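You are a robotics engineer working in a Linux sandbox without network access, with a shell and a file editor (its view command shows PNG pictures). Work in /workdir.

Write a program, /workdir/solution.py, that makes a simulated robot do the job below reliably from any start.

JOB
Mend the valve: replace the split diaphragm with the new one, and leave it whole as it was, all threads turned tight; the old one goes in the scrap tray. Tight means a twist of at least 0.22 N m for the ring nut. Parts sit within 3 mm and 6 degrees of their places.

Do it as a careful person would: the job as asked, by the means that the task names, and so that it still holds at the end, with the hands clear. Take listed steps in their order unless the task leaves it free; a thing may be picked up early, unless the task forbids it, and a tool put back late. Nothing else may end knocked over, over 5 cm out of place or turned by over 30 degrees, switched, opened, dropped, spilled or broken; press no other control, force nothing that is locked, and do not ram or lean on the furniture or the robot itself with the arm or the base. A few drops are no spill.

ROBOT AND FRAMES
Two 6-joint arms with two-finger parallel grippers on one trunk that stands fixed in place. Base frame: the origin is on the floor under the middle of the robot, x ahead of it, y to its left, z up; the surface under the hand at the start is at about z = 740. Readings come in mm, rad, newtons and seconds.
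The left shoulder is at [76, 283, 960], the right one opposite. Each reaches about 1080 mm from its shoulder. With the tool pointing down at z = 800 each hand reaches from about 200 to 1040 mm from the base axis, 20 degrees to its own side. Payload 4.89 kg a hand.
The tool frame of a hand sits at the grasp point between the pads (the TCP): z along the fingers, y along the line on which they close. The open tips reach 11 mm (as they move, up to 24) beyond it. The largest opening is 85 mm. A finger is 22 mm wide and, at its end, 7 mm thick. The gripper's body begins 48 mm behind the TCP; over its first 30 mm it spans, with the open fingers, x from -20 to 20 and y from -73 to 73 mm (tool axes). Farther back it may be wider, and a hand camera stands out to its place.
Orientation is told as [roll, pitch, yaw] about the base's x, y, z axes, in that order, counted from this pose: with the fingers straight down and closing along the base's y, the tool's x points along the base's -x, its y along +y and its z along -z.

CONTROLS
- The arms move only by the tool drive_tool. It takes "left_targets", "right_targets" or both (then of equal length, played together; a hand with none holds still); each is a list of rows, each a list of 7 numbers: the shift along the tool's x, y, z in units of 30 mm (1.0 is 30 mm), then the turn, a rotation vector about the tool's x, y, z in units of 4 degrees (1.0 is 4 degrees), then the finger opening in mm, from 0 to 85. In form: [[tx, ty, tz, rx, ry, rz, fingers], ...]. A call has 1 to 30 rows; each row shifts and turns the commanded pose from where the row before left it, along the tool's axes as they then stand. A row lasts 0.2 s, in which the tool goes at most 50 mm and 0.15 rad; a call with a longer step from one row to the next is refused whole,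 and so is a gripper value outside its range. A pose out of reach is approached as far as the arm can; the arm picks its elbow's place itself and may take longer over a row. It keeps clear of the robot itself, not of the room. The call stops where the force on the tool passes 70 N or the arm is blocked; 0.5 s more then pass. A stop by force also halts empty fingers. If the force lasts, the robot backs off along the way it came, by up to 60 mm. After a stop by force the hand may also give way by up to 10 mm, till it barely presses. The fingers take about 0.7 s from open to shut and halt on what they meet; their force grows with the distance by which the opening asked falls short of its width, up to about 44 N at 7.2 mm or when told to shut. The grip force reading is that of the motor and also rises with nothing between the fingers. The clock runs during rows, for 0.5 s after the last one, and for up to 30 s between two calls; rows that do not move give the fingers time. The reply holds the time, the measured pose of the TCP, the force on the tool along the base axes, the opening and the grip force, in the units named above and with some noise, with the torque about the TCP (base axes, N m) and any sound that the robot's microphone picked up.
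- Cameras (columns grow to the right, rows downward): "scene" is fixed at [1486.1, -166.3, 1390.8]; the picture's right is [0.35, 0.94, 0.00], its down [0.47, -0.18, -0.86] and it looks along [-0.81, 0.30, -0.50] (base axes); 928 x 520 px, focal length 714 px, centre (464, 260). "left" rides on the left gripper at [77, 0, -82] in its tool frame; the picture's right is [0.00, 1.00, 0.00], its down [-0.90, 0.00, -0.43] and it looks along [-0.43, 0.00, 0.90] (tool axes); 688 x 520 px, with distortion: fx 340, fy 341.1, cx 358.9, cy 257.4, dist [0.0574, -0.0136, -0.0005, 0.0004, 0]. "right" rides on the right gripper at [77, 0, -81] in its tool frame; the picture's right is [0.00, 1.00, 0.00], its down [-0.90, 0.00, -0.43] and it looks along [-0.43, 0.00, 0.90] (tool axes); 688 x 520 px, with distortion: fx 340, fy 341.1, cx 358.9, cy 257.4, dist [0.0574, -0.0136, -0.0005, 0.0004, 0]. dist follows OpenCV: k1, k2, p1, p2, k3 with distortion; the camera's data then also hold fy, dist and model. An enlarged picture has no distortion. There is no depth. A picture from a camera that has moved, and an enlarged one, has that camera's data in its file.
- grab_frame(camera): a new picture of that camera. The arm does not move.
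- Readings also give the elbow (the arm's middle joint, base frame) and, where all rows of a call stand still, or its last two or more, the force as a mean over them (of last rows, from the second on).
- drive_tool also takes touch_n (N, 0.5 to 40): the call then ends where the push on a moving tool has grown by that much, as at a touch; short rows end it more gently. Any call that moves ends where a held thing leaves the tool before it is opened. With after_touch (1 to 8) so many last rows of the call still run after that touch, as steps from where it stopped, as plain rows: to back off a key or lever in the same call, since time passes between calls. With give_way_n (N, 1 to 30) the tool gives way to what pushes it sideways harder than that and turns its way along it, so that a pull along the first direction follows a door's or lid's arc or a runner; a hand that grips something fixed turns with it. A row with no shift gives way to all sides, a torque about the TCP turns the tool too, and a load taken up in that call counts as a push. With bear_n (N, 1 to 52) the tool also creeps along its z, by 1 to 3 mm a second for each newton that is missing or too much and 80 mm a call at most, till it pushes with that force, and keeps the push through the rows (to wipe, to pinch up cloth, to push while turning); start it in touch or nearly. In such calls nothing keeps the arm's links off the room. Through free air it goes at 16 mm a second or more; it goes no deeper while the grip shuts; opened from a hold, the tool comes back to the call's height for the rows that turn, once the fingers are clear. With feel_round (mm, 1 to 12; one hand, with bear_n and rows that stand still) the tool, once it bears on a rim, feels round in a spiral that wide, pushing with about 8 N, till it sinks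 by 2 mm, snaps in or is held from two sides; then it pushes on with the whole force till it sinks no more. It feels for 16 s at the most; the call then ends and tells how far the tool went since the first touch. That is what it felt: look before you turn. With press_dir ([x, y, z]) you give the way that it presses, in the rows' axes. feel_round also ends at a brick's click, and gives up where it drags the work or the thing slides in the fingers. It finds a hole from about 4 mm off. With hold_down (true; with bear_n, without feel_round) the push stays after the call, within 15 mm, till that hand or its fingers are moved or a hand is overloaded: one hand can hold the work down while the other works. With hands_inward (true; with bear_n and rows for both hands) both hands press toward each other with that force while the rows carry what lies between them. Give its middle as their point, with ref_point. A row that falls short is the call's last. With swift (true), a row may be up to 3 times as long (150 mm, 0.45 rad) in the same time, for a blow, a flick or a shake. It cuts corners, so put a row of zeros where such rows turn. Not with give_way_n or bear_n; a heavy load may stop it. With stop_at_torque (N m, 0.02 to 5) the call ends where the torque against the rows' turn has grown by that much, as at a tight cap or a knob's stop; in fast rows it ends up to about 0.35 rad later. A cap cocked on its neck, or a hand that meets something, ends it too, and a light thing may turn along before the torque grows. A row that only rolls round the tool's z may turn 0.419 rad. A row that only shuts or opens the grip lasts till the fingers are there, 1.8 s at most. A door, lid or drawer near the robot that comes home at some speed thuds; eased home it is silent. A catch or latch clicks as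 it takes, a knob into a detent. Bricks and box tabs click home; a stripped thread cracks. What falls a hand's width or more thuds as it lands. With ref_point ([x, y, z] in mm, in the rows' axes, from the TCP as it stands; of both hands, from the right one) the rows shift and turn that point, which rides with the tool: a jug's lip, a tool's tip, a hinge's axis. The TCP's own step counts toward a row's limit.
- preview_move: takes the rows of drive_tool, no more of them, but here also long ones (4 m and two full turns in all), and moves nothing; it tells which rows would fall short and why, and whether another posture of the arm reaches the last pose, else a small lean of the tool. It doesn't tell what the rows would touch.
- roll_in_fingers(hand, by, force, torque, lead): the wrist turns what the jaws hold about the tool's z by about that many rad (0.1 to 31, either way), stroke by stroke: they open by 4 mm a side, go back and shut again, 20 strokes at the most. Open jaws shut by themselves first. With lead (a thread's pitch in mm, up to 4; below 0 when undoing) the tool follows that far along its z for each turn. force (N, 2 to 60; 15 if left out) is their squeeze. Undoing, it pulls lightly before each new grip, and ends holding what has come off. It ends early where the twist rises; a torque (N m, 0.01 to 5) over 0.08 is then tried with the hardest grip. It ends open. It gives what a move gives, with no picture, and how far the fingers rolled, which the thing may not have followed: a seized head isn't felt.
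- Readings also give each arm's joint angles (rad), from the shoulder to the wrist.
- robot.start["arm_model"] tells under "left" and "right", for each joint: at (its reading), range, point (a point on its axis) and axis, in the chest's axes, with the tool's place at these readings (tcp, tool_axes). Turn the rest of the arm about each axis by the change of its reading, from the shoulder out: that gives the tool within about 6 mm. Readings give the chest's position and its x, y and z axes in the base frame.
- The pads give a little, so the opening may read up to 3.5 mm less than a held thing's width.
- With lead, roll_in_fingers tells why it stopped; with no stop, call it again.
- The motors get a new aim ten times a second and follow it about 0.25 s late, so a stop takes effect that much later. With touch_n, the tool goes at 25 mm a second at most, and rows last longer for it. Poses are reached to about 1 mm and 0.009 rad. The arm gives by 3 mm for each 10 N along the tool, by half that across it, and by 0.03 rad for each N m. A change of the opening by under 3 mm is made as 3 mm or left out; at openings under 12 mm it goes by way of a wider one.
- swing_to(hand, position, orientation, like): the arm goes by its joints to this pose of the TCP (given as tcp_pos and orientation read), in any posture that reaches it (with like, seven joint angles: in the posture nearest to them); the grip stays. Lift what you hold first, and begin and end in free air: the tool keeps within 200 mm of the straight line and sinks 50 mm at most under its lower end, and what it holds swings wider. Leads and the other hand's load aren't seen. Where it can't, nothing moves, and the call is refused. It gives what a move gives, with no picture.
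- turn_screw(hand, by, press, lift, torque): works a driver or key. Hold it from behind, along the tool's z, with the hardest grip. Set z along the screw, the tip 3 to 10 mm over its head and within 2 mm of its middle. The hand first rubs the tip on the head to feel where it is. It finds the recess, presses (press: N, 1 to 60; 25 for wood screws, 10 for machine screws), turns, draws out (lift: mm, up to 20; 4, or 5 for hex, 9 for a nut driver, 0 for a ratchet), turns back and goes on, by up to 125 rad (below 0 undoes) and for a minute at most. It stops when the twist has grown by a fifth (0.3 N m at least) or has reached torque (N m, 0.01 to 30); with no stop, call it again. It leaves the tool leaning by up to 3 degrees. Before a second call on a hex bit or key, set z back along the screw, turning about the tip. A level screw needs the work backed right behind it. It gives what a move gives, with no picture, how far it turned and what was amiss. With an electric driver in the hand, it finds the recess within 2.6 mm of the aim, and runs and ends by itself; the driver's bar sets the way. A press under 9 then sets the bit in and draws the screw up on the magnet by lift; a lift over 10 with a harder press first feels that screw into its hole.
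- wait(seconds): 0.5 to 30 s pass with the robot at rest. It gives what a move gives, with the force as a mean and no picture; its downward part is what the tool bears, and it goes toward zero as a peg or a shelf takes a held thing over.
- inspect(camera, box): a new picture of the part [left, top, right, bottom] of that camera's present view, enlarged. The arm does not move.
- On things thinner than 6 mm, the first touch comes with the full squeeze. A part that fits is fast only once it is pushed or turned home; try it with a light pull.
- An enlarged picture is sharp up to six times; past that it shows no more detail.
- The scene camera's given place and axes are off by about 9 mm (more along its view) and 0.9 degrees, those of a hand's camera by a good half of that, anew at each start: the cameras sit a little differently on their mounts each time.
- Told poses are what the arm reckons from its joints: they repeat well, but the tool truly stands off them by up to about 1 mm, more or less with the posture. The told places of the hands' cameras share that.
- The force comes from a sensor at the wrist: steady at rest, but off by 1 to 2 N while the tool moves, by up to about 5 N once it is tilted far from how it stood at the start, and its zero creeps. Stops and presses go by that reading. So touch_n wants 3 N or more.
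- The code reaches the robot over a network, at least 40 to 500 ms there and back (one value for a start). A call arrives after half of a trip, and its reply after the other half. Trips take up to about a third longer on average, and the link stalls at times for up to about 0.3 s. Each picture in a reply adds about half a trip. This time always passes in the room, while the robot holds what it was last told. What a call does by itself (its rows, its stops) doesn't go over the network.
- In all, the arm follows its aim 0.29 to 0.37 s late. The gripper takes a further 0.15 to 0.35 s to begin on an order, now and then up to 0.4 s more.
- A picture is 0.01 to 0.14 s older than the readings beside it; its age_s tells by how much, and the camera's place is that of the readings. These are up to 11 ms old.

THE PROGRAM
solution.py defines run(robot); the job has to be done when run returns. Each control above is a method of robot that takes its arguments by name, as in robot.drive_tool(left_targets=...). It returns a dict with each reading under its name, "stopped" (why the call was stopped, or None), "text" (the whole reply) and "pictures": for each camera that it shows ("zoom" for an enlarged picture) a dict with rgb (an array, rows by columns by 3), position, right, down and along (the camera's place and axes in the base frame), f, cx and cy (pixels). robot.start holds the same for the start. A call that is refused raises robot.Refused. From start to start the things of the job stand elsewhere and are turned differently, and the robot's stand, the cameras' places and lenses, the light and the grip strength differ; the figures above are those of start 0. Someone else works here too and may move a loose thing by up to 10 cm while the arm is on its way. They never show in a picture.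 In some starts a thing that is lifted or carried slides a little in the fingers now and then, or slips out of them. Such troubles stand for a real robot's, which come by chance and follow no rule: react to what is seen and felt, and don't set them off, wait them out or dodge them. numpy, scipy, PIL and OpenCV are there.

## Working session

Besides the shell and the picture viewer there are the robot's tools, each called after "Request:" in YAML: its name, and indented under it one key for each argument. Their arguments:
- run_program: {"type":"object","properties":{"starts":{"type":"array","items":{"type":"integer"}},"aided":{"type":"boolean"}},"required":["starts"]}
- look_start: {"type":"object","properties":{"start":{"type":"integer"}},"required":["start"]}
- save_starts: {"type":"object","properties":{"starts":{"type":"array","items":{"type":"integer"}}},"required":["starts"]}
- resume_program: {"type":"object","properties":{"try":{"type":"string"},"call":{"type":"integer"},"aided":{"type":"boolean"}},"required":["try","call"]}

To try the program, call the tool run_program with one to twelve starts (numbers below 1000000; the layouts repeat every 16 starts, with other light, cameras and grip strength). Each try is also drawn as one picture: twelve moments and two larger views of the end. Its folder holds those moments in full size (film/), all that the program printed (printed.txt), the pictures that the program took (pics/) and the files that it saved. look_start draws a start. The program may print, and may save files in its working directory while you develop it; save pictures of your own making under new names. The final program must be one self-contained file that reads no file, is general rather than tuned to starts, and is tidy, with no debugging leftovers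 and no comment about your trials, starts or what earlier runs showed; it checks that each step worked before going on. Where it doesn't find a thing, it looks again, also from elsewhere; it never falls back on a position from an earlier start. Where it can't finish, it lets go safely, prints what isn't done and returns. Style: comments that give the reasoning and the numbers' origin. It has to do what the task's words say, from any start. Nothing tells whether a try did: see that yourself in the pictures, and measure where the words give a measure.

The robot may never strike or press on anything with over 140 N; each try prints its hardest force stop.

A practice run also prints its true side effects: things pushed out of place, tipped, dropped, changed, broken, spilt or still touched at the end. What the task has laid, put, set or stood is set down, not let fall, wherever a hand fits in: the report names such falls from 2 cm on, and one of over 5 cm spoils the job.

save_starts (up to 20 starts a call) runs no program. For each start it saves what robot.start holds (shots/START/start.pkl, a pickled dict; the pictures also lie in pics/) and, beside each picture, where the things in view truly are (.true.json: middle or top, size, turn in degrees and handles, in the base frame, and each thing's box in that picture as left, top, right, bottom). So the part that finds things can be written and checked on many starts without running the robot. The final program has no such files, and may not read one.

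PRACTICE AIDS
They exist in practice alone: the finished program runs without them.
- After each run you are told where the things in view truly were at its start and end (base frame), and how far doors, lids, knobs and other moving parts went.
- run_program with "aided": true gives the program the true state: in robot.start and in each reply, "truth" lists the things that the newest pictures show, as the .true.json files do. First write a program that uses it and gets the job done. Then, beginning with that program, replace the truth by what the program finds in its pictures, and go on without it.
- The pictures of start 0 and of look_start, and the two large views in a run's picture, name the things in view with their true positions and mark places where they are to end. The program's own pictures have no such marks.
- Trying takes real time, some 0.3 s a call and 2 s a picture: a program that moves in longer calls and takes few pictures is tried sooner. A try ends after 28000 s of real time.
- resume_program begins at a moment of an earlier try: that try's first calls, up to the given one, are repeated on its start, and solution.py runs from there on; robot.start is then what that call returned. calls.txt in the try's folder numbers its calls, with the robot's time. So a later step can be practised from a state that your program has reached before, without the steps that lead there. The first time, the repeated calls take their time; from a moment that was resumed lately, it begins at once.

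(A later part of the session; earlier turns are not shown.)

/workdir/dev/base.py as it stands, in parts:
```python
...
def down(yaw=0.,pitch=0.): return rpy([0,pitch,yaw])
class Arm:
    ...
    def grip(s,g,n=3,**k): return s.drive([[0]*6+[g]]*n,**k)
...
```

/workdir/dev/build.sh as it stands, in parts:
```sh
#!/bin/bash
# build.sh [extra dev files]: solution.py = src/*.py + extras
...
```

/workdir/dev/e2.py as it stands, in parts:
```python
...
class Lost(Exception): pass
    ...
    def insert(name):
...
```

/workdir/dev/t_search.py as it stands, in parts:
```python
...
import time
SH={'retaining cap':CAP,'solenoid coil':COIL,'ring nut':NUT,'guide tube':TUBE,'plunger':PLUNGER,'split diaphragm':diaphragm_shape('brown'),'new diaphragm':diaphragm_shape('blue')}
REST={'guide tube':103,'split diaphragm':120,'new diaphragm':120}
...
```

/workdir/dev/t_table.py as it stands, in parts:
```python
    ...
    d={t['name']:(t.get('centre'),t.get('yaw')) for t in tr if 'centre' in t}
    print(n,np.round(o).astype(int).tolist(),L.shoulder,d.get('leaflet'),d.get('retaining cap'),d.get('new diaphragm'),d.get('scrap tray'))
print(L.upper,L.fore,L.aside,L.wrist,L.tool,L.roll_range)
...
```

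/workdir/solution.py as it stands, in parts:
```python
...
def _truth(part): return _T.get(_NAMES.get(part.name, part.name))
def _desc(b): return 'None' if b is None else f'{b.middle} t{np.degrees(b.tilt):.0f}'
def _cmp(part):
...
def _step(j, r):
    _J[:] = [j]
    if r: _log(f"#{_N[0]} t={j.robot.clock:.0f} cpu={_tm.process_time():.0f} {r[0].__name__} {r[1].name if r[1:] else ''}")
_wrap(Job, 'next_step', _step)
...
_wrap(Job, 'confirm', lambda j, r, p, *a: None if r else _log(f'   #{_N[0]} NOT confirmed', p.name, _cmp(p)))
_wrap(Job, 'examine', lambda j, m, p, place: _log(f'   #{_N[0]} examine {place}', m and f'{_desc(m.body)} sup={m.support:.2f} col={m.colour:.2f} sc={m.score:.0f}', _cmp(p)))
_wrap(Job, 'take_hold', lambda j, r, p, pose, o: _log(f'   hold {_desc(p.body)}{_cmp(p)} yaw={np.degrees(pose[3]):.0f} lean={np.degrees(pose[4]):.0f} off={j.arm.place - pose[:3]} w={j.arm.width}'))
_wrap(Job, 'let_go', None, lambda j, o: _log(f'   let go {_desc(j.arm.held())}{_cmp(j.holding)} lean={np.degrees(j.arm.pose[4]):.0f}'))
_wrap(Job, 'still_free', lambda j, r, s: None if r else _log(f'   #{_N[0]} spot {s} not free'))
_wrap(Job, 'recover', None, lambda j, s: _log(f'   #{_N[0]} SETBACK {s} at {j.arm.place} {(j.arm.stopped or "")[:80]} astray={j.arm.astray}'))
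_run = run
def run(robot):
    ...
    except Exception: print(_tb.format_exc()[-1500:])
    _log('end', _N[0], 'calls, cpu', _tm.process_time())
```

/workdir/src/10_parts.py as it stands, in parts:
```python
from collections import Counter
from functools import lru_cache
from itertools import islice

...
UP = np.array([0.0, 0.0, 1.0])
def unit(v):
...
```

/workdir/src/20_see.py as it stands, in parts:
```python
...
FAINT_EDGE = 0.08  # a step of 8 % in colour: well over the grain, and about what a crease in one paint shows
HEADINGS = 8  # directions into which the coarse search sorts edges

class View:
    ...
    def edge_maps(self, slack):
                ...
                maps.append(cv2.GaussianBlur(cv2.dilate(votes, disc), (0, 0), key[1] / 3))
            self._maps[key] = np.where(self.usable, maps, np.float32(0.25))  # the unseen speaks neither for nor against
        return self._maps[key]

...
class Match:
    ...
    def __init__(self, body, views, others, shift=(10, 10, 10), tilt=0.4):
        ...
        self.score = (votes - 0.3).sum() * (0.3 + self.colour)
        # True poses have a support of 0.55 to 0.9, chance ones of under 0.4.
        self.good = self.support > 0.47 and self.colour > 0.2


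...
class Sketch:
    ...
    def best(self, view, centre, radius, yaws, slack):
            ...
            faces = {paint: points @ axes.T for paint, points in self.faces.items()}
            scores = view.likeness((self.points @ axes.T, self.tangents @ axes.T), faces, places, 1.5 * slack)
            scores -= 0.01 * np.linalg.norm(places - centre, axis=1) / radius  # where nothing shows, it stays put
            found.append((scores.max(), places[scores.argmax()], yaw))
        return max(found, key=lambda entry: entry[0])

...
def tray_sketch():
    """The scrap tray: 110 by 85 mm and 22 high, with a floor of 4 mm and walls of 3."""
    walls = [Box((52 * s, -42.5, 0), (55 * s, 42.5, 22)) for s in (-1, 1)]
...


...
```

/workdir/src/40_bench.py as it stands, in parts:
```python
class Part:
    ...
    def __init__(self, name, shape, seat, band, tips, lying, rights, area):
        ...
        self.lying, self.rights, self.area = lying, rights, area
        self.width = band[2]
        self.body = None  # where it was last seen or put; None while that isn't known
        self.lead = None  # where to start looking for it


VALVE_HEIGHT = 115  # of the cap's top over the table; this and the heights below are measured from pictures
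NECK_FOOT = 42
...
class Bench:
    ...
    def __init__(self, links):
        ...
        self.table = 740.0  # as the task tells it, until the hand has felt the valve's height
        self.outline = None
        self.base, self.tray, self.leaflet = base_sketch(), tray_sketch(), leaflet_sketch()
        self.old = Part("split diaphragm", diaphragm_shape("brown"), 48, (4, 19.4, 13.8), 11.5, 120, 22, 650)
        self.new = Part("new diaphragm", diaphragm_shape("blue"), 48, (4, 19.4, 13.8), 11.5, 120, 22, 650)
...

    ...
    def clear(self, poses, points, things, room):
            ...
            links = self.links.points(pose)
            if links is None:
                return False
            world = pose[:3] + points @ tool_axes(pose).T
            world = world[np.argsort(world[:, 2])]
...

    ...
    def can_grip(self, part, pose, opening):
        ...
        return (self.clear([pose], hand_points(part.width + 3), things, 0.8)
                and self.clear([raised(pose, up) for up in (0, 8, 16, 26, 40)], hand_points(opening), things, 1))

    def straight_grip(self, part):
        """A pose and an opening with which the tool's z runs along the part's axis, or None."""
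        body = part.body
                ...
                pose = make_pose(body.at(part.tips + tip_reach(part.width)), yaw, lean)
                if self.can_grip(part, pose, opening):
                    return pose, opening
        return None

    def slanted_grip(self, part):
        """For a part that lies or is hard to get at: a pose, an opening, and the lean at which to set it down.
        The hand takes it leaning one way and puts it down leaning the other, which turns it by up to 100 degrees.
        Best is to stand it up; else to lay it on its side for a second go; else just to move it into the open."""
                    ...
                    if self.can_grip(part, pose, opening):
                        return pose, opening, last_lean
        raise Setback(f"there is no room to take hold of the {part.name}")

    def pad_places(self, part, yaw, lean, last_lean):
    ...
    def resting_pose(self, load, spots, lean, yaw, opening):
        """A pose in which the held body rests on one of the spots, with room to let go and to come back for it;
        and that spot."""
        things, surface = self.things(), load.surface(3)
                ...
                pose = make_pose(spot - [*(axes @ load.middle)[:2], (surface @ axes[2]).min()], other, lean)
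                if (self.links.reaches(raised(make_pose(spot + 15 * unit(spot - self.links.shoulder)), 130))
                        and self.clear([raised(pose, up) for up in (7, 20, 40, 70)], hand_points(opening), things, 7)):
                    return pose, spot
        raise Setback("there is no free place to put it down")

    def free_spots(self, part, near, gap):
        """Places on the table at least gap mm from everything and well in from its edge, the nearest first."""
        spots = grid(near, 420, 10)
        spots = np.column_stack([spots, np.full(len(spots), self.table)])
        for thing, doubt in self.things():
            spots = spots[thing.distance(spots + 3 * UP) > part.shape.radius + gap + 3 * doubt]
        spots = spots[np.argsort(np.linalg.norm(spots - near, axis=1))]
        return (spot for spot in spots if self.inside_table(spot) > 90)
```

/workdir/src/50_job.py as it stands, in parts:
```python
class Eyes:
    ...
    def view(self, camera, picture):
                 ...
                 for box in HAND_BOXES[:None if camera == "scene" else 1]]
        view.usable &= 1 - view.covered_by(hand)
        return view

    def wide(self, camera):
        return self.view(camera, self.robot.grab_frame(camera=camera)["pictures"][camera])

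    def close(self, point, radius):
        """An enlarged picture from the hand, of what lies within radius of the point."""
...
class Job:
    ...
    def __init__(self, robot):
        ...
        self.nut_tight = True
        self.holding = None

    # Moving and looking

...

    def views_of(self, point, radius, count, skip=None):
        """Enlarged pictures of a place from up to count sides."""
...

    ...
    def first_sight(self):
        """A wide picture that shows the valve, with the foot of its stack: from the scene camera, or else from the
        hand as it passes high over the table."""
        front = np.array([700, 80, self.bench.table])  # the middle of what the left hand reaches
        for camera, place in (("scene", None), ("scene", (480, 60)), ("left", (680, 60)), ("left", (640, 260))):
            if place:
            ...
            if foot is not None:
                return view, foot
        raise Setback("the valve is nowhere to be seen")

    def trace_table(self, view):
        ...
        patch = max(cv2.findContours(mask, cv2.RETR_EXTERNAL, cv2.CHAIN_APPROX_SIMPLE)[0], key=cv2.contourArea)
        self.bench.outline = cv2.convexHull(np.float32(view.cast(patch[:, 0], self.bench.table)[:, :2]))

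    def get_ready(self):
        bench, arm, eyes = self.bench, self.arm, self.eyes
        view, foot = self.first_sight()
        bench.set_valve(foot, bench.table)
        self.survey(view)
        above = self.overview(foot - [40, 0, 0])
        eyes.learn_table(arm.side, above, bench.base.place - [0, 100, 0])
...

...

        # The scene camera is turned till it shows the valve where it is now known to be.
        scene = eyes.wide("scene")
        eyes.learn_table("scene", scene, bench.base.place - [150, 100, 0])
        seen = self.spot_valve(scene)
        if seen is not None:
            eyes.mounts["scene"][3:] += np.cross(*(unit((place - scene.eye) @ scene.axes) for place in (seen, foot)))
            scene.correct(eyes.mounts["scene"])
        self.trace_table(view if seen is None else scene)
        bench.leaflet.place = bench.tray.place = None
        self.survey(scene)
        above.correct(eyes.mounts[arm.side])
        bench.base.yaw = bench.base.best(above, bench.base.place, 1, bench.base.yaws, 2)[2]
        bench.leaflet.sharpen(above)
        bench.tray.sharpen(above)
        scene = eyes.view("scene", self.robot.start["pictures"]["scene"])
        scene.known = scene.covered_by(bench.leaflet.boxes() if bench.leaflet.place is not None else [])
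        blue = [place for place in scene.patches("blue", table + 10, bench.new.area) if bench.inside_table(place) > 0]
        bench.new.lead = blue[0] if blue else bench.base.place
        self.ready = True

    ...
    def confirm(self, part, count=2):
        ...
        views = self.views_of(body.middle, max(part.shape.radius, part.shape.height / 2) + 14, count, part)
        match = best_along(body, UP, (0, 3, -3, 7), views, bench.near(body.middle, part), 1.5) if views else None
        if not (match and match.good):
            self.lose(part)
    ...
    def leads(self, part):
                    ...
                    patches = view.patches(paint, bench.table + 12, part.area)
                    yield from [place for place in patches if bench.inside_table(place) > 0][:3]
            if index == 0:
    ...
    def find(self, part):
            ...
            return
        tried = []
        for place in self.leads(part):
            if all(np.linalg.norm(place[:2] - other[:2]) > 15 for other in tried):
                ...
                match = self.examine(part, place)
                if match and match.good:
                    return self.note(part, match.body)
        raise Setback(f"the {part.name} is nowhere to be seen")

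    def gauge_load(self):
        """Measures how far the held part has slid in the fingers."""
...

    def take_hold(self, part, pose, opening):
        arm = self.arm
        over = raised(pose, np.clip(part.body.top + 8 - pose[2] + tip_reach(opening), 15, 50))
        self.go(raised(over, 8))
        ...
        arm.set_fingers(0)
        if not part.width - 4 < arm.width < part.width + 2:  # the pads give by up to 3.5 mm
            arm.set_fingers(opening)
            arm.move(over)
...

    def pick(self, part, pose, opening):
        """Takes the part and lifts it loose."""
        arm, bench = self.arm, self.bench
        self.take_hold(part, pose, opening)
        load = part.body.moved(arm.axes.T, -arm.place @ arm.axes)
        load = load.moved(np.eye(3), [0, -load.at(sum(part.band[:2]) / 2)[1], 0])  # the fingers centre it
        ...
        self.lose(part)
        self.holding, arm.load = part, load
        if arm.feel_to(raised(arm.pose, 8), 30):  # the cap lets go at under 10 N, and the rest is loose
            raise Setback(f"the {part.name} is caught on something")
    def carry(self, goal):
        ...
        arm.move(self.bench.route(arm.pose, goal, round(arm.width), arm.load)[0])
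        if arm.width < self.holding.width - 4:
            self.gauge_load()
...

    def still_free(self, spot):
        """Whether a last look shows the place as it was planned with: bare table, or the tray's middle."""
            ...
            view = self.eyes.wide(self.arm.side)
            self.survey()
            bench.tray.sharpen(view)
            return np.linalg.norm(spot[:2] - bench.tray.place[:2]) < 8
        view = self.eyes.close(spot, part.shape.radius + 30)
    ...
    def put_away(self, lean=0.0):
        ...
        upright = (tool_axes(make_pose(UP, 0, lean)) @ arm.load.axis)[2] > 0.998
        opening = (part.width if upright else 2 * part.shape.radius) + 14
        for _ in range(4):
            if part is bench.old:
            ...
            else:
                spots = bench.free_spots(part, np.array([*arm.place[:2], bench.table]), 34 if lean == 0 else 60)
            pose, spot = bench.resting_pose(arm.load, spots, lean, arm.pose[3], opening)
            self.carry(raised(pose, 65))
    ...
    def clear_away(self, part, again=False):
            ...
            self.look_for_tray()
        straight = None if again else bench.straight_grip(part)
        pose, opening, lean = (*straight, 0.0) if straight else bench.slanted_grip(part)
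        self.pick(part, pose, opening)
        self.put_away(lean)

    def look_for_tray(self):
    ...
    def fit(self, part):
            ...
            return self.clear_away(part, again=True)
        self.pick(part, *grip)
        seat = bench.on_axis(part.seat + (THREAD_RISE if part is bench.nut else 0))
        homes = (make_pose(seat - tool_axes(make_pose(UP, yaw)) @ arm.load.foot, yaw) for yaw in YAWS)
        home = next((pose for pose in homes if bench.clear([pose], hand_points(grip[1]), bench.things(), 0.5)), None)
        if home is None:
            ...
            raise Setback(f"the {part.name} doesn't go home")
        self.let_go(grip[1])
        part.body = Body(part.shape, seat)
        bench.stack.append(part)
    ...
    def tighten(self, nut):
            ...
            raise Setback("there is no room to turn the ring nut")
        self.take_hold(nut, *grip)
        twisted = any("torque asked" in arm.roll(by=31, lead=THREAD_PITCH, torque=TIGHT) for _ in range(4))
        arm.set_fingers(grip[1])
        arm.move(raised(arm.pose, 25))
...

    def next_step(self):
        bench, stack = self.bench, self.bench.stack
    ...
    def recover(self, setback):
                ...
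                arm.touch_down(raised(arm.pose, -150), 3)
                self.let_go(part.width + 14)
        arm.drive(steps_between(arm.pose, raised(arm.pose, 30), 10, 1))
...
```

```bash
cd /workdir; df -h . | tail -1; du -sh runs; python - <<'E'
import re
def sub(path, old, new, count=1):
    s=open(path).read()
    assert s.count(old)>=1, (path, old)
    assert count!=1 or s.count(old)==1, (path, old, s.count(old))
    open(path,'w').write(s.replace(old,new))
open('dev/ed.py','w').write('''def sub(path, old, new):
    path = '/workdir/src/' + path if '/' not in path else path
    s = open(path).read()
    assert s.count(old) == 1, (path, old[:80], s.count(old))
    open(path, 'w').write(s.replace(old, new))
''')
E
cat > /tmp/e1.py <<'E'
exec(open('/workdir/dev/ed.py').read())
sub('10_parts.py','from collections import Counter\n','from collections import Counter, namedtuple\n')
# --- seeing
sub('20_see.py','''            scores = view.likeness((self.points @ axes.T, self.tangents @ axes.T), faces, places, 1.5 * slack)
''','''            scores = view.likeness((self.points @ axes.T, self.tangents @ axes.T), faces, places, 1.5 * slack)
            shown = view.shows(view.project(places[:, None] + self.points @ axes.T)).mean(axis=1)
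            scores = (scores - UNSEEN * (1 - shown)) / np.maximum(shown, 0.6)  # the arm may hide a good part of it
''')
sub('20_see.py','''HEADINGS = 8''','''UNSEEN = 0.25  # the vote of what is hidden or outside the picture: neither for nor against
HEADINGS = 8''')
sub('20_see.py','''np.float32(0.25))  # the unseen speaks neither for nor against''','''np.float32(UNSEEN))''')
sub('20_see.py','''        # True poses have a support of 0.55 to 0.9, chance ones of under 0.4.
        self.good = self.support > 0.47 and self.colour > 0.2
''','''        # In a close view, true poses have a support of 0.55 to 0.9 and chance ones of under 0.4.
        self.good = self.support > 0.47 and self.colour > 0.2
        self.likely = self.support > 0.33 and self.colour > 0.2
''')
# --- bench
sub('40_bench.py','''VALVE_HEIGHT = 115''','''# opening: of the fingers on their way in. last_lean: the lean at which the part is set down again.
# widths: between which the fingers come to rest if they have it.
Grip = namedtuple("Grip", "pose opening last_lean widths")

VALVE_HEIGHT = 115''')
sub('40_bench.py','''        self.width = band[2]
''','''        self.width = band[2]
        self.widths = self.width - 4, self.width + 2  # the pads give by up to 3.5 mm
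''')
sub('40_bench.py','''        self.outline = None
''','''        self.outline = None
        self.wall = np.inf  # the y of the wall against which the table stands
''')
sub('40_bench.py','''            if links is None:
                return False
''','''            if links is None or links[:, 1].max() > self.wall - Links.RADIUS - 35:
                return False
''')
sub('40_bench.py','''        """A pose and an opening with which the tool's z runs along the part's axis, or None."""''',
'''        """A grip in which the tool's z runs along the part's axis, or None."""''')
sub('40_bench.py','''                if self.can_grip(part, pose, opening):
                    return pose, opening
''','''                if self.can_grip(part, pose, opening):
                    return Grip(pose, opening, 0.0, part.widths)
''')
sub('40_bench.py','''        """For a part that lies or is hard to get at: a pose, an opening, and the lean at which to set it down.
''','''        """A grip for a part that lies or is hard to get at, or None.
''')
sub('40_bench.py','''                        return pose, opening, last_lean
        raise Setback(f"there is no room to take hold of the {part.name}")
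''','''                        return Grip(pose, opening, last_lean, part.widths)
        return None

    def loose_grip(self, part):
        """Where the band can't be had, the fingers take the part any way that there is room for, by its ends or
        askew, only to move it into the open. It may swivel between them till its slimmest side lies against them."""
        body, things, others = part.body, self.things(), self.things(part)
        surface, slimmest = body.surface(3), round(min(part.width, part.shape.height))
        heading = np.arctan2(body.axis[1], body.axis[0])
        yaws = sorted(np.radians(np.arange(-180, 181, 15)), key=lambda yaw: abs(np.sin(2 * (yaw - heading))))
        for lean, yaw in product(sorted(LEANS[::3], key=abs), yaws):
            axes = tool_axes(make_pose(UP, yaw, lean))
            across = (surface - body.middle) @ axes[:, 1]
            opening = int(np.ptp(across)) + 8
            for depth, aside in product((10, 6, 3), (0, -7, 7)):  # of its middle within the pads
                offset = [aside, -(across.max() + across.min()) / 2, tip_reach(slimmest) - depth]
                pose = make_pose(body.middle - axes @ offset, yaw, lean)
                if (self.clear([pose], hand_points(slimmest), others, 0.8)
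                        and self.clear([raised(pose, up) for up in APPROACH], hand_points(opening), things, 1)):
                    return Grip(pose, opening, lean, (2, opening))
        return None
''')
sub('10_parts.py','import islice','import islice, product')
sub('40_bench.py','''for up in (0, 8, 16, 26, 40)], hand_points(opening), things, 1))''','''for up in APPROACH], hand_points(opening), things, 1))''')
sub('40_bench.py','''YAWS = ''','''APPROACH = (0, 8, 16, 26, 40)  # heights over a grip at which the open hand has to be clear
YAWS = ''')
sub('40_bench.py','''                if (self.links.reaches(raised(make_pose(spot + 15 * unit(spot - self.links.shoulder)), 130))
                        and self.clear([raised(pose, up) for up in (7, 20, 40, 70)], hand_points(opening), things, 7)):
''','''                if self.clear([raised(pose, up) for up in (7, 20, 40, 70)], hand_points(opening), things, 7):
''')
sub('40_bench.py','''        """A pose in which the held body rests on one of the spots, with room to let go and to come back for it;
        and that spot."""''','''        """A pose in which the held body rests on one of the spots, with room to let go; and that spot."""''')
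sub('40_bench.py','''    def free_spots(self, part, near, gap):
        """Places on the table at least gap mm from everything and well in from its edge, the nearest first."""
        spots = grid(near, 420, 10)
        spots = np.column_stack([spots, np.full(len(spots), self.table)])
        for thing, doubt in self.things():
            spots = spots[thing.distance(spots + 3 * UP) > part.shape.radius + gap + 3 * doubt]
        spots = spots[np.argsort(np.linalg.norm(spots - near, axis=1))]
        return (spot for spot in spots if self.inside_table(spot) > 90)''',
'''    def free_spots(self, part, gap, spare):
        """Places on the table in front of the valve, the nearest first. They are at least gap mm from everything,
        well away from the leaflet and the table's edge, and spare mm within the reach of the upright hand."""
        near = self.base.place + [-110, -40, 0]
        spots = np.insert(grid(near, 450, 10), 2, self.table, axis=1)
        for thing, doubt in self.things():
            spots = spots[thing.distance(spots + 3 * UP) > part.shape.radius + gap + 10 * doubt]
        for spot in spots[np.argsort(np.linalg.norm(spots - near, axis=1))]:
            beyond = make_pose(spot + spare * unit(spot - self.links.shoulder) * [1, 1, 0] + 100 * UP)
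            if self.inside_table(spot) > 130 and self.links.reaches(beyond):
                yield spot''')
# --- job
sub('50_job.py','''        view.usable &= 1 - view.covered_by(hand)
        return view
''','''        view.usable &= 1 - view.covered_by(hand)
        links = self.arm.links.points(self.arm.pose)
        if camera == "scene" and links is not None:
            for point in links:
                cv2.circle(view.usable, np.rint(view.project(point)).astype(int), int(55 * view.scale(point)), 0, -1)
        return view
''')
sub('50_job.py','''        self.bench.outline = cv2.convexHull(np.float32(view.cast(patch[:, 0], self.bench.table)[:, :2]))
''','''        self.bench.outline = cv2.convexHull(np.float32(view.cast(patch[:, 0], self.bench.table)[:, :2]))
        self.bench.wall = self.bench.outline[..., 1].max()
''')
sub('50_job.py','''        """A wide picture that shows the valve, with the foot of its stack: from the scene camera, or else from the
        hand as it passes high over the table."""''','''        """A camera and a wide picture of it that shows the valve, with the foot of its stack: from the scene
        camera, or else from the hand as it passes high over the table."""''')
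sub('50_job.py','''                return view, foot
''','''                return camera, view, foot
''')
sub('50_job.py','''("left", (640, 260))''','''("left", (640, 220))''')
sub('50_job.py','''        view, foot = self.first_sight()
        bench.set_valve(foot, bench.table)
        self.survey(view)
''','''        camera, view, foot = self.first_sight()
        bench.set_valve(foot, bench.table)
        self.survey(view)
''')
sub('50_job.py','''        # The scene camera is turned till it shows the valve where it is now known to be.
        scene = eyes.wide("scene")
        eyes.learn_table("scene", scene, bench.base.place - [150, 100, 0])
        seen = self.spot_valve(scene)
        if seen is not None:
            eyes.mounts["scene"][3:] += np.cross(*(unit((place - scene.eye) @ scene.axes) for place in (seen, foot)))
            scene.correct(eyes.mounts["scene"])
        self.trace_table(view if seen is None else scene)
        bench.leaflet.place = bench.tray.place = None
        self.survey(scene)
        above.correct(eyes.mounts[arm.side])
''','''        # The scene camera is turned till it shows the valve where it is now known to be. The first picture, in
        # which the arm hid least, then gives the table, the leaflet and the tray anew.
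        seen = self.spot_valve(view) if camera == "scene" else None
        if seen is not None:
            eyes.mounts[camera][3:] += np.cross(*(unit((place - view.eye) @ view.axes) for place in (seen, foot)))
        view.correct(eyes.mounts[camera])
        above.correct(eyes.mounts[arm.side])
        self.trace_table(view)
        bench.leaflet.place = bench.tray.place = None
        self.survey(view)
''')
sub('50_job.py','''        scene = eyes.view("scene", self.robot.start["pictures"]["scene"])
        scene.known = scene.covered_by(bench.leaflet.boxes() if bench.leaflet.place is not None else [])
        blue = [place for place in scene.patches("blue", table + 10, bench.new.area) if bench.inside_table(place) > 0]
''','''        view.known = view.covered_by(bench.leaflet.boxes() if bench.leaflet.place is not None else [])
        blue = [place for place in view.patches("blue", table + 10, bench.new.area) if bench.inside_table(place) > 15]
''')
sub('50_job.py','''        match = best_along(body, UP, (0, 3, -3, 7), views, bench.near(body.middle, part), 1.5) if views else None
''','''        # Off the valve it may be the other way up, which hardly shows in the outline of some parts.
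        guesses = [body] if part in bench.stack else [body, Body.about(body.shape, body.middle, -body.axis)]
        matches = [best_along(guess, UP, (0, 3, -3, 7), views, bench.near(body.middle, part), 1.5)
                   for guess in guesses if views]
        match = max(matches, key=lambda match: match.score, default=None)
''')
sub('50_job.py','''if bench.inside_table(place) > 0][:3]''','''if bench.inside_table(place) > 15][:3]''')
sub('50_job.py','''        tried = []
        for place in self.leads(part):''','''        self.survey()
        tried = []
        for place in self.leads(part):''')
sub('50_job.py','''                if match and match.good:
                    return self.note(part, match.body)
''','''                if match and match.likely:
                    lead, part.body = part.lead, match.body
                    if self.confirm(part):
                        return
                    part.lead = lead
''')
sub('50_job.py','''    def take_hold(self, part, pose, opening):
        arm = self.arm
''','''    def take_hold(self, part, grip):
        arm, pose, opening = self.arm, grip.pose, grip.opening
''')
sub('50_job.py','''        if not part.width - 4 < arm.width < part.width + 2:  # the pads give by up to 3.5 mm
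''','''        if not grip.widths[0] < arm.width < grip.widths[1]:
''')
sub('50_job.py','''    def pick(self, part, pose, opening):''','''    def pick(self, part, grip):''')
sub('50_job.py','''        self.take_hold(part, pose, opening)
''','''        self.take_hold(part, grip)
''')
sub('50_job.py','''        self.holding, arm.load = part, load
''','''        self.holding, self.grip, arm.load = part, grip, load
''')
sub('50_job.py','''        self.holding = None

''','''        self.holding = self.grip = None

''')
sub('50_job.py','''        if arm.width < self.holding.width - 4:''','''        if arm.width < self.grip.widths[0]:''')
sub('50_job.py','''bench.tray.place[:2]) < 8''','''bench.tray.place[:2]) < 2.5''')
sub('50_job.py','''        opening = (part.width if upright else 2 * part.shape.radius) + 14
''','''        opening = round(max(arm.width, 0 if upright else 2 * part.shape.radius)) + 14
''')
sub('50_job.py','''                spots = bench.free_spots(part, np.array([*arm.place[:2], bench.table]), 34 if lean == 0 else 60)
''','''                # A part that is left lying needs room for a slanted hand, whose wrist is 170 mm farther out.
                spots = bench.free_spots(part, 40, 60) if upright else bench.free_spots(part, 80, 180)
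''')
sub('50_job.py','''        straight = None if again else bench.straight_grip(part)
        pose, opening, lean = (*straight, 0.0) if straight else bench.slanted_grip(part)
        self.pick(part, pose, opening)
        self.put_away(lean)
''','''        grip = bench.straight_grip(part) or bench.slanted_grip(part) or bench.loose_grip(part)
        if grip is None:
            raise Setback(f"there is no room to take hold of the {part.name}")
        self.pick(part, grip)
        self.put_away(grip.last_lean)
''')
sub('50_job.py','''        self.pick(part, *grip)
''','''        self.pick(part, grip)
''')
sub('50_job.py','''hand_points(grip[1]), bench''','''hand_points(grip.opening), bench''')
sub('50_job.py','''        self.let_go(grip[1])
''','''        self.let_go(grip.opening)
''')
sub('50_job.py','''        self.take_hold(nut, *grip)''','''        self.take_hold(nut, grip)''')
sub('50_job.py','''        arm.set_fingers(grip[1])''','''        arm.set_fingers(grip.opening)''')
sub('50_job.py','''                self.let_go(part.width + 14)''','''                self.let_go(arm.width + 14)''')
E
python /tmp/e1.py
cat > dev/hooks.py <<'E'


# ---------------- development hooks (never part of the final file) ----------------
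import pickle as _pk, time as _tm, traceback as _tb, copy as _cp, zlib as _zl
np.set_printoptions(precision=1, suppress=True, linewidth=200)
_LOG = open('log.txt', 'w'); _J = []; _T = {}; _N = [0]
_NAMES = {'coil': 'solenoid coil', 'cap': 'retaining cap'}
def _log(*a): print(*a, file=_LOG, flush=True)
def _truth(part): return _T.get(_NAMES.get(part.name, part.name))
def _desc(b): return 'None' if b is None else f'{b.middle} t{np.degrees(b.tilt):.0f}'
def _cmp(part):
    t = _truth(part)
    return '' if t is None else f" truth {[int(v) for v in t['centre']]} t{t['tilt']}"
def _bare(v):
    v = _cp.copy(v); v._maps = {}; v.rgb = cv2.imencode('.jpg', v.rgb, [1, 97])[1]; v.usable = cv2.imencode('.png', v.usable)[1]; v.known = cv2.imencode('.png', v.known)[1]
    return v.__dict__
def _plain(t):
    if isinstance(t, Body): return ('B', next(n for n in ('CAP', 'COIL', 'NUT', 'TUBE', 'PLUNGER', 'NECK', 'STACK', None) if n is None or globals()[n] is t.shape) or t.shape.paints[0], t.foot, t.axis)
    return ('X', t.half, t.middle, t.axes)
def _state(j):
    b = j.bench
    return dict(table=b.table, outline=b.outline, wall=b.wall, sk=[(s.place, s.yaw) for s in (b.base, b.tray, b.leaflet)], stack=[p.name for p in b.stack],
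                parts={p.name: (p.body and (p.body.foot, p.body.axis), p.lead) for p in b.parts}, clutter=[_plain(c) for c in b.clutter], truth=dict(_T),
                pose=j.arm.pose, opening=j.arm.opening, width=j.arm.width, load=j.arm.load and _plain(j.arm.load), holding=j.holding and j.holding.name)
def _dump(name, **k): _pk.dump(dict(state=_state(_J[0]), **k), open(f'{name}_{_N[0]}.pkl', 'wb'))
class _Spy:
    def __init__(s, robot): s._r = robot; s.start = robot.start; s.Refused = robot.Refused; s.clock = 0; s._take(robot.start)
    def _take(s, r):
        for t in r.get('truth') or []:
            if 'centre' not in t: continue
            o = _T.get(t['name'])
            if o and _J and np.linalg.norm(np.subtract(o['centre'], t['centre'])) > 4:
                p = [p for p in _J[0].bench.parts if _NAMES.get(p.name, p.name) == t['name']]
                if not p or (p[0].body is not None and np.linalg.norm(p[0].body.middle - t['centre']) > 6):
                    _log(f"    !! #{_N[0]} {t['name']} moved {o['centre']} y{o['yaw']} -> {t['centre']} y{t['yaw']} t{t['tilt']}")
            _T[t['name']] = t
        s.clock = r.get('clock', s.clock)
    def __getattr__(s, name):
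        f = getattr(s._r, name)
        def call(**k):
            r = f(**k); _N[0] += 1; s._take(r)
            heard = [l for l in r['text'].split('\n') if 'heard' in l or 'rolled' in l]
            if (r.get('stopped') and 'changed by as much' not in r['stopped']) or heard:
                _log(f"    #{_N[0]} {name} t={s.clock:.0f} p={r.get('left_tcp_pos')} F={r.get('left_ft_force')} w={r.get('left_grip_width')} {(r.get('stopped') or '')[:90]} {heard}")
            return r
        return call
def _wrap(cls, name, after, before=None):
    f = getattr(cls, name)
    def g(self, *a, **k):
        if before: before(self, *a)
        r = f(self, *a, **k)
        if after: after(self, r, *a)
        return r
    setattr(cls, name, g)
def _step(j, r):
    _J[:] = [j]
    if r: _log(f"#{_N[0]} t={j.robot.clock:.0f} cpu={_tm.process_time():.0f} {r[0].__name__} {r[1].name if r[1:] else ''}")
_wrap(Job, 'next_step', _step)
def _sk(name): return [(t['centre'], t['yaw']) for t in [_T.get(name)] if t]
_wrap(Job, 'get_ready', lambda j, r: _log('   valve', j.bench.base.place, 'yaw', np.degrees(j.bench.base.yaw), _cmp(j.bench.cap), 'mount', j.eyes.mounts['left'][:3], np.degrees(j.eyes.mounts['left'][3:]), 'wall', round(j.bench.wall), '\n   leaflet', j.bench.leaflet.place, round(np.degrees(j.bench.leaflet.yaw)), _sk('leaflet'), 'tray', j.bench.tray.place, round(np.degrees(j.bench.tray.yaw)), _sk('scrap tray')))
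_LASTV = []
_wrap(Job, 'views_of', lambda j, r, *a: _LASTV.__setitem__(slice(None), r))
_wrap(Eyes, 'wide', lambda e, v, c: _LASTW.__setitem__(slice(None), [v])); _LASTW = []
_OFF = {}
def _surveyed(j, r, *a):
    if not j.ready: return
    for s, name, back in ((j.bench.leaflet, 'leaflet', 96), (j.bench.tray, 'scrap tray', 0)):
        t = _T.get(name)
        if t:
            d = 999 if s.place is None else np.linalg.norm((s.place + turn(s.yaw * UP) @ [0, back, 0] - t['centre'])[:2])
            if abs(d - _OFF.get(name, 0)) > 12:
                _OFF[name] = d; _log(f"    ?? #{_N[0]} {name} off by {d:.0f}: {s.place} y{np.degrees(s.yaw):.0f} truth {t['centre']} y{t['yaw']}")
                if d > 20: _dump('survey', views=[_bare(v) for v in _LASTW])
_wrap(Job, 'survey', _surveyed)
_ba = best_along; _M = []
def best_along(body, way, shifts, views, others, play):
    m = _ba(body, way, shifts, views, others, play); _M.append(m)
    return m
def _ms():
    s = ' | '.join(f"t{np.degrees(m.body.tilt):.0f} s{m.support:.2f} c{m.colour:.2f} sc{m.score:.0f}" for m in _M); _M.clear(); return s
_CB = []
def _confirmed(j, r, p, *a):
    t = _truth(p); b = p.body
    wrong = t and b is not None and (np.linalg.norm(b.middle - t['centre']) > 4.5 or (p.name != 'coil' and abs(np.degrees(b.tilt) - t['tilt']) > 12))
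    _log(f"   #{_N[0]} {'WRONG' if wrong else 'ok' if r else 'NOT confirmed'} {p.name} {_desc(b)}{_cmp(p)} n={len(_LASTV)} [{_ms()}]")
    if wrong or not r: _dump('confirm', part=p.name, guess=_CB[0], views=[_bare(v) for v in _LASTV])
_wrap(Job, 'confirm', _confirmed, lambda j, p, *a: (_M.clear(), _CB.__setitem__(slice(None), [_plain(p.body)])))
def _examined(j, m, p, place):
    _log(f'   #{_N[0]} examine {place}', m and f'{_desc(m.body)} sup={m.support:.2f} col={m.colour:.2f} sc={m.score:.0f}', _cmp(p), f'n={len(_LASTV)}')
    t = _truth(p)
    if t and np.linalg.norm(place[:2] - t['centre'][:2]) < 36: _dump('examine', part=p.name, place=place, views=[_bare(v) for v in _LASTV])
_wrap(Job, 'examine', _examined)
_wrap(Job, 'gauge_load', lambda j, r: _log(f'   #{_N[0]} gauged {_desc(j.arm.held())}{_cmp(j.holding)} [{_ms()}]'))
_wrap(Job, 'take_hold', lambda j, r, p, g: _log(f'   #{_N[0]} hold yaw={np.degrees(g.pose[3]):.0f} lean={np.degrees(g.pose[4]):.0f}->{np.degrees(g.last_lean):.0f} {"LOOSE " if g.widths[0] == 2 else ""}off={j.arm.place - g.pose[:3]} w={j.arm.width}'))
_wrap(Job, 'let_go', None, lambda j, o: _log(f'   #{_N[0]} let go {_desc(j.arm.held())}{_cmp(j.holding)} lean={np.degrees(j.arm.pose[4]):.0f}'))
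_wrap(Job, 'still_free', lambda j, r, s: None if r else _log(f'   #{_N[0]} spot {s} not free'))
def _setback(j, s):
    _log(f'   #{_N[0]} SETBACK {s} at {j.arm.place} {(j.arm.stopped or "")[:80]} astray={j.arm.astray}')
    if not isinstance(s, Slipped): _dump('setback', text=str(s), trace=_tb.format_exc())
_wrap(Job, 'recover', None, _setback)
_run = run
def run(robot):
    try: _run(_Spy(robot))
    except Exception: print(_tb.format_exc()[-1500:]); _log(_tb.format_exc())
    _log('end', _N[0], 'calls, cpu', _tm.process_time())
E
cat >> dev/t_common.py <<'E'
def unplain(t):
    if t[0]=='B': return Body(globals()[t[1]] if t[1].isupper() else diaphragm_shape(t[1]),t[2],t[3])
    return Box(-t[1],t[1],t[2],t[3])
def unbare(d):
    v=View.__new__(View); v.__dict__.update(d); v._maps={}
    v.rgb=cv2.imdecode(d['rgb'],1); v.usable=cv2.imdecode(d['usable'],0); v.known=cv2.imdecode(d['known'],0); return v
_L=Links(pickle.load(open('/workdir/shots/0/start.pkl','rb')),'left')
def load(path):
    d=pickle.load(open(path,'rb')); s=d['state']; b=Bench(_L)
    b.table,b.outline,b.wall=s['table'],s['outline'],s['wall']
    for k,(p,y) in zip((b.base,b.tray,b.leaflet),s['sk']): k.place,k.yaw=p,y
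    by={p.name:p for p in b.parts}
    for n,(body,lead) in s['parts'].items(): by[n].body=body and Body(by[n].shape,*body); by[n].lead=lead
    b.stack=[by[n] for n in s['stack']]; b.clutter=[unplain(c) for c in s['clutter']]
    d['bench']=b; d['by']=by; d['views']=[unbare(v) for v in d.get('views',[])]
    if 'part' in d: d['part']=by[d['part']]
    return d
E
dev/build.sh dev/hooks.py; python - <<'E'
exec(open('/workdir/dev/t_common.py').read())
import time
for n in range(16):
    s=pickle.load(open(f'shots/{n}/start.pkl','rb')); L=Links(s,'left')
    p=make_pose(s['left_tcp_pos']); P=L.points(p)
    print(n,p[:3],None if P is None else P[:,1].max(), s['right_tcp_pos'])
b=Bench(_L); b.set_valve([900,130],740); b.stack=b.order[:5]; b.old.body=None; b.new.body=Body(b.new.shape,b.on_axis(48))
b.leaflet.place=np.array([800,313,740.]); b.wall=590
for h in (-20,0,30,60,90):
    b.cap.body=Body.about(CAP,np.array([912,218,753.8]),np.array([np.cos(np.radians(h)),np.sin(np.radians(h)),0]))
    t=time.time(); g=b.slanted_grip(b.cap); t1=time.time(); g2=b.loose_grip(b.cap); print(h,g,t1-t,g2,time.time()-t1)
E
```

```text
/dev/vda        252G  2.1G   80G   3% /
527M	runs
1673 solution.py
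0 [ 507.5  336.  1083.5] 477.7681909451008 [539.0, -153.6, 1051.3]
1 [ 661.   407.9 1068.9] 538.3154779584836 [604.6, -221.3, 1104.8]
2 [ 566.5  389.4 1104.4] 519.5894009457361 [619.5, -138.9, 1065.8]
3 [ 550.5  391.6 1060.5] 520.2866271072564 [540.7, -148.6, 1106.9]
4 [ 636.4  355.2 1123. ] 495.9933213981672 [548.7, -113.4, 1086.8]
5 [ 561.2  373.  1054.7] 507.0904637417833 [601.1, -116.1, 1067.6]
6 [ 575.9  330.3 1068. ] 475.05843917279344 [533.2, -174.6, 1123.1]
7 [ 508.5  356.6 1121.8] 492.7314790707333 [528.0, -188.2, 1056.3]
8 [ 640.7  325.  1077.5] 471.88446164298676 [525.1, -195.2, 1100.2]
9 [ 592.4  438.8 1113.6] 557.9090736839936 [543.9, -134.5, 1134.4]
10 [ 651.7  309.7 1031.8] 459.6220684627949 [620.1, -214.6, 1052.2]
11 [ 518.8  334.5 1043.5] 476.94965462380986 [548.1, -116.8, 1064.4]
12 [ 631.3  273.3 1047.8] 429.5180709812795 [609.2, -166.5, 1070.8]
13 [ 603.6  358.7 1104.4] 497.8634249304259 [541.0, -147.6, 1051.4]
14 [ 533.5  295.7 1107.2] 447.5754559870497 [655.6, -197.7, 1047.8]
15 [ 597.8  322.7 1114.3] 469.48755921194845 [605.9, -160.6, 1102.4]
-20 None 0.5912463665008545 Grip(pose=array([910.13, 211.25, 768.02,  -1.83,   0.  ]), opening=24, last_lean=np.float64(0.0), widths=(2, 24)) 0.008033275604248047
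0 None 0.42867231369018555 Grip(pose=array([912.  , 211.  , 768.02,  -1.57,   0.  ]), opening=22, last_lean=np.float64(0.0), widths=(2, 22)) 0.010803699493408203
30 Grip(pose=array([907.54, 215.43, 767.88,   0.52,   0.  ]), opening=np.float64(41.6), last_lean=np.float64(0.0), widths=(23.8, 29.8)) 0.0768735408782959 Grip(pose=array([905.94, 214.5 , 768.02,   0.52,   0.  ]), opening=35, last_lean=np.float64(0.0), widths=(2, 35)) 0.006462574005126953
60 Grip(pose=array([909.42, 213.54, 767.88,   1.05,   0.  ]), opening=np.float64(41.6), last_lean=np.float64(0.0), widths=(23.8, 29.8)) 0.10541439056396484 Grip(pose=array([908.5 , 211.94, 768.02,   1.05,   0.  ]), opening=35, last_lean=np.float64(0.0), widths=(2, 35)) 0.005014657974243164
90 Grip(pose=array([912.  , 215.85, 767.88,  -1.57,   0.  ]), opening=np.float64(41.6), last_lean=np.float64(0.0), widths=(23.8, 29.8)) 0.13648200035095215 Grip(pose=array([912.  , 218.  , 772.02,   1.57,   0.  ]), opening=35, last_lean=np.float64(0.0), widths=(2, 35)) 0.005300998687744141
```

```bash
cd /workdir; cat > dev/sum.sh <<'E'
#!/bin/bash
# sum.sh NNN : short report of the logs of a run
cd /workdir/runs; for d in $(ls -d $1_start* | sort -t t -k3 -n); do echo "== $d: $(tail -1 $d/log.txt) | $(tail -1 $d/printed.txt)"; grep -E "SETBACK|WRONG|NOT conf|!!|\?\?|Traceback|not free|LOOSE|gauged|blocked" $d/log.txt | cut -c1-${2:-190}; done
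E
chmod +x dev/sum.sh
```

```text
(no output)
```

Request:
run_program:
  starts: [0,2,4,7,8,13]
  aided: true

```text
start 0: the program ran to its end; ended at 1871 s after 684 calls; force stops 0; side effects: none; picture: runs/015_start0/film.png
truly, at the start (base frame, mm): new diaphragm middle [781.0, 290.0, 754.0], turned -101.0 degrees; solenoid coil middle [900.0, 130.0, 823.0], turned 0.0 degrees; ring nut middle [900.0, 130.0, 795.0], turned 0.0 degrees; retaining cap middle [900.0, 130.0, 848.0], turned 0.0 degrees; scrap tray top [675.0, -6.0, 744.0], turned 141.0 degrees; scrap tray middle [675.0, -6.0, 751.0], turned 141.0 degrees
truly, at the end (base frame, mm): solenoid coil middle [900.0, 131.0, 823.0], turned -1.0 degrees; ring nut middle [900.0, 130.0, 795.0], turned 134.0 degrees; retaining cap middle [900.0, 130.0, 848.0], turned 1.0 degrees; split diaphragm middle [675.0, -9.0, 757.0], turned 1.0 degrees; scrap tray top [674.0, -11.0, 744.0], turned 142.0 degrees; scrap tray middle [674.0, -11.0, 751.0], turned 142.0 degrees
Setback: guide tube: it slipped out of the fingers.
Setback: guide tube: it slipped out of the fingers.
Setback: the hand was stopped on its way.
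Setback: the cap is caught on something.
Setback: the hand was stopped on its way.
Setback: the cap is caught on something.
Setback: the hand was stopped on its way.
Setback: the cap is caught on something.
Setback: the hand was stopped on its way.
Not done: the cap isn't on the valve.

start 2: the program ran to its end; ended at 1496 s after 554 calls; force stops 0; side effects: none; picture: runs/015_start2/film.png
truly, at the start (base frame, mm): new diaphragm middle [788.0, 167.0, 754.0], turned -152.0 degrees; solenoid coil middle [900.0, 130.0, 823.0], turned 0.0 degrees; ring nut middle [900.0, 130.0, 795.0], turned 0.0 degrees; retaining cap middle [900.0, 130.0, 848.0], turned 0.0 degrees; scrap tray top [689.0, 69.0, 744.0], turned 24.0 degrees; scrap tray middle [689.0, 69.0, 751.0], turned 24.0 degrees; leaflet middle [905.0, 321.0, 873.0], turned 5.0 degrees
truly, at the end (base frame, mm): solenoid coil middle [900.0, 130.0, 823.0], turned 0.0 degrees; ring nut middle [900.0, 130.0, 795.0], turned 130.0 degrees; retaining cap middle [900.0, 129.0, 848.0], turned -1.0 degrees; split diaphragm middle [689.0, 69.0, 757.0], turned 0.0 degrees; scrap tray top [689.0, 69.0, 744.0], turned 24.0 degrees; scrap tray middle [689.0, 69.0, 751.0], turned 24.0 degrees; leaflet middle [905.0, 321.0, 873.0], turned 5.0 degrees
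The leaflet has been moved.
Setback: the hand was stopped on its way.
Setback: the cap is caught on something.
Setback: the hand was stopped on its way.
Setback: the hand was stopped on its way.
Setback: the hand was stopped on its way.
Not done: the cap isn't on the valve.

start 4: the program ran to its end; ended at 1753 s after 639 calls; force stops 0; side effects: none; picture: runs/015_start4/film.png
truly, at the start (base frame, mm): new diaphragm middle [988.0, 112.0, 754.0], turned -112.0 degrees; solenoid coil middle [850.0, 180.0, 823.0], turned 0.0 degrees; ring nut middle [850.0, 180.0, 795.0], turned 0.0 degrees; retaining cap middle [850.0, 180.0, 848.0], turned 0.0 degrees; scrap tray top [743.0, 61.0, 744.0], turned -105.0 degrees; leaflet middle [808.0, 430.0, 873.0], turned 13.0 degrees; scrap tray middle [743.0, 61.0, 751.0], turned -105.0 degrees
truly, at the end (base frame, mm): solenoid coil middle [850.0, 181.0, 823.0], turned 1.0 degrees; ring nut middle [850.0, 180.0, 795.0], turned 110.0 degrees; retaining cap middle [850.0, 180.0, 848.0], turned -46.0 degrees; split diaphragm middle [742.0, 62.0, 757.0], turned 1.0 degrees; scrap tray top [743.0, 61.0, 744.0], turned -105.0 degrees; scrap tray middle [743.0, 61.0, 751.0], turned -105.0 degrees; leaflet middle [808.0, 430.0, 873.0], turned 13.0 degrees
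Setback: the hand was stopped on its way.
Setback: the cap is caught on something.
Setback: the hand was stopped on its way.
Setback: the cap is caught on something.
Setback: the hand was stopped on its way.
Setback: the cap is caught on something.
Setback: the hand was stopped on its way.
Not done: the cap isn't on the valve.

start 7: the program ran to its end; ended at 1647 s after 588 calls; force stops 0; side effects: none; picture: runs/015_start7/film.png
truly, at the start (base frame, mm): new diaphragm middle [736.0, 102.0, 754.0], turned 10.0 degrees; solenoid coil middle [850.0, 130.0, 823.0], turned 0.0 degrees; ring nut middle [850.0, 130.0, 795.0], turned 0.0 degrees; retaining cap middle [850.0, 130.0, 848.0], turned 0.0 degrees; scrap tray top [605.0, -26.0, 744.0], turned 9.0 degrees; scrap tray middle [605.0, -26.0, 751.0], turned 9.0 degrees
truly, at the end (base frame, mm): solenoid coil middle [850.0, 130.0, 823.0], turned 0.0 degrees; ring nut middle [850.0, 130.0, 795.0], turned 113.0 degrees; retaining cap middle [850.0, 130.0, 848.0], turned 0.0 degrees; split diaphragm middle [605.0, -25.0, 757.0], turned 0.0 degrees; scrap tray top [605.0, -26.0, 744.0], turned 9.0 degrees; scrap tray middle [605.0, -26.0, 751.0], turned 9.0 degrees; leaflet middle [846.0, 347.0, 873.0], turned 12.0 degrees
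Setback: the hand was stopped on its way.
Setback: the cap is caught on something.
Setback: the hand was stopped on its way.
Setback: the cap is caught on something.
Setback: the hand was stopped on its way.
Setback: the cap is caught on something.
Setback: the hand was stopped on its way.
Not done: the cap isn't on the valve.

start 8: the program ran to its end; ended at 1231 s after 450 calls; force stops 0; side effects: none; picture: runs/015_start8/film.png
truly, at the start (base frame, mm): new diaphragm middle [750.0, 50.0, 754.0], turned 28.0 degrees; solenoid coil middle [850.0, 130.0, 823.0], turned 0.0 degrees; ring nut middle [850.0, 130.0, 795.0], turned 0.0 degrees; retaining cap middle [850.0, 130.0, 848.0], turned 0.0 degrees; scrap tray top [573.0, -41.0, 744.0], turned 27.0 degrees; leaflet middle [881.0, 328.0, 873.0], turned 7.0 degrees; scrap tray middle [573.0, -41.0, 751.0], turned 27.0 degrees
truly, at the end (base frame, mm): solenoid coil middle [850.0, 129.0, 823.0], turned 0.0 degrees; ring nut middle [850.0, 130.0, 795.0], turned 112.0 degrees; retaining cap middle [850.0, 129.0, 848.0], turned -1.0 degrees; split diaphragm middle [572.0, -42.0, 757.0], turned 0.0 degrees; scrap tray top [573.0, -41.0, 744.0], turned 27.0 degrees; scrap tray middle [573.0, -41.0, 751.0], turned 27.0 degrees; leaflet middle [881.0, 328.0, 873.0], turned 7.0 degrees
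Setback: the hand was stopped on its way.
Setback: the cap is caught on something.
The valve is mended.

start 13: the program ran to its end; ended at 1500 s after 552 calls; force stops 0; side effects: none; picture: runs/015_start13/film.png
truly, at the start (base frame, mm): new diaphragm middle [935.0, 167.0, 754.0], turned 136.0 degrees; solenoid coil middle [900.0, 230.0, 823.0], turned 0.0 degrees; ring nut middle [900.0, 230.0, 795.0], turned 0.0 degrees; retaining cap middle [900.0, 230.0, 848.0], turned 0.0 degrees; scrap tray top [818.0, 64.0, 744.0], turned 157.0 degrees; leaflet middle [760.0, 403.0, 873.0], turned 5.0 degrees
truly, at the end (base frame, mm): solenoid coil middle [900.0, 229.0, 823.0], turned 0.0 degrees; ring nut middle [900.0, 230.0, 795.0], turned 136.0 degrees; retaining cap middle [900.0, 229.0, 848.0], turned 0.0 degrees; split diaphragm middle [817.0, 65.0, 757.0], turned 0.0 degrees; scrap tray top [818.0, 64.0, 744.0], turned 157.0 degrees; scrap tray middle [818.0, 64.0, 751.0], turned 157.0 degrees; leaflet middle [760.0, 403.0, 873.0], turned 5.0 degrees
Setback: the hand was stopped on its way.
Setback: the hand was stopped on its way.
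Setback: the cap is caught on something.
Setback: the hand was stopped on its way.
Setback: the cap is caught on something.
Setback: the hand was stopped on its way.
Not done: the cap isn't on the valve.
```

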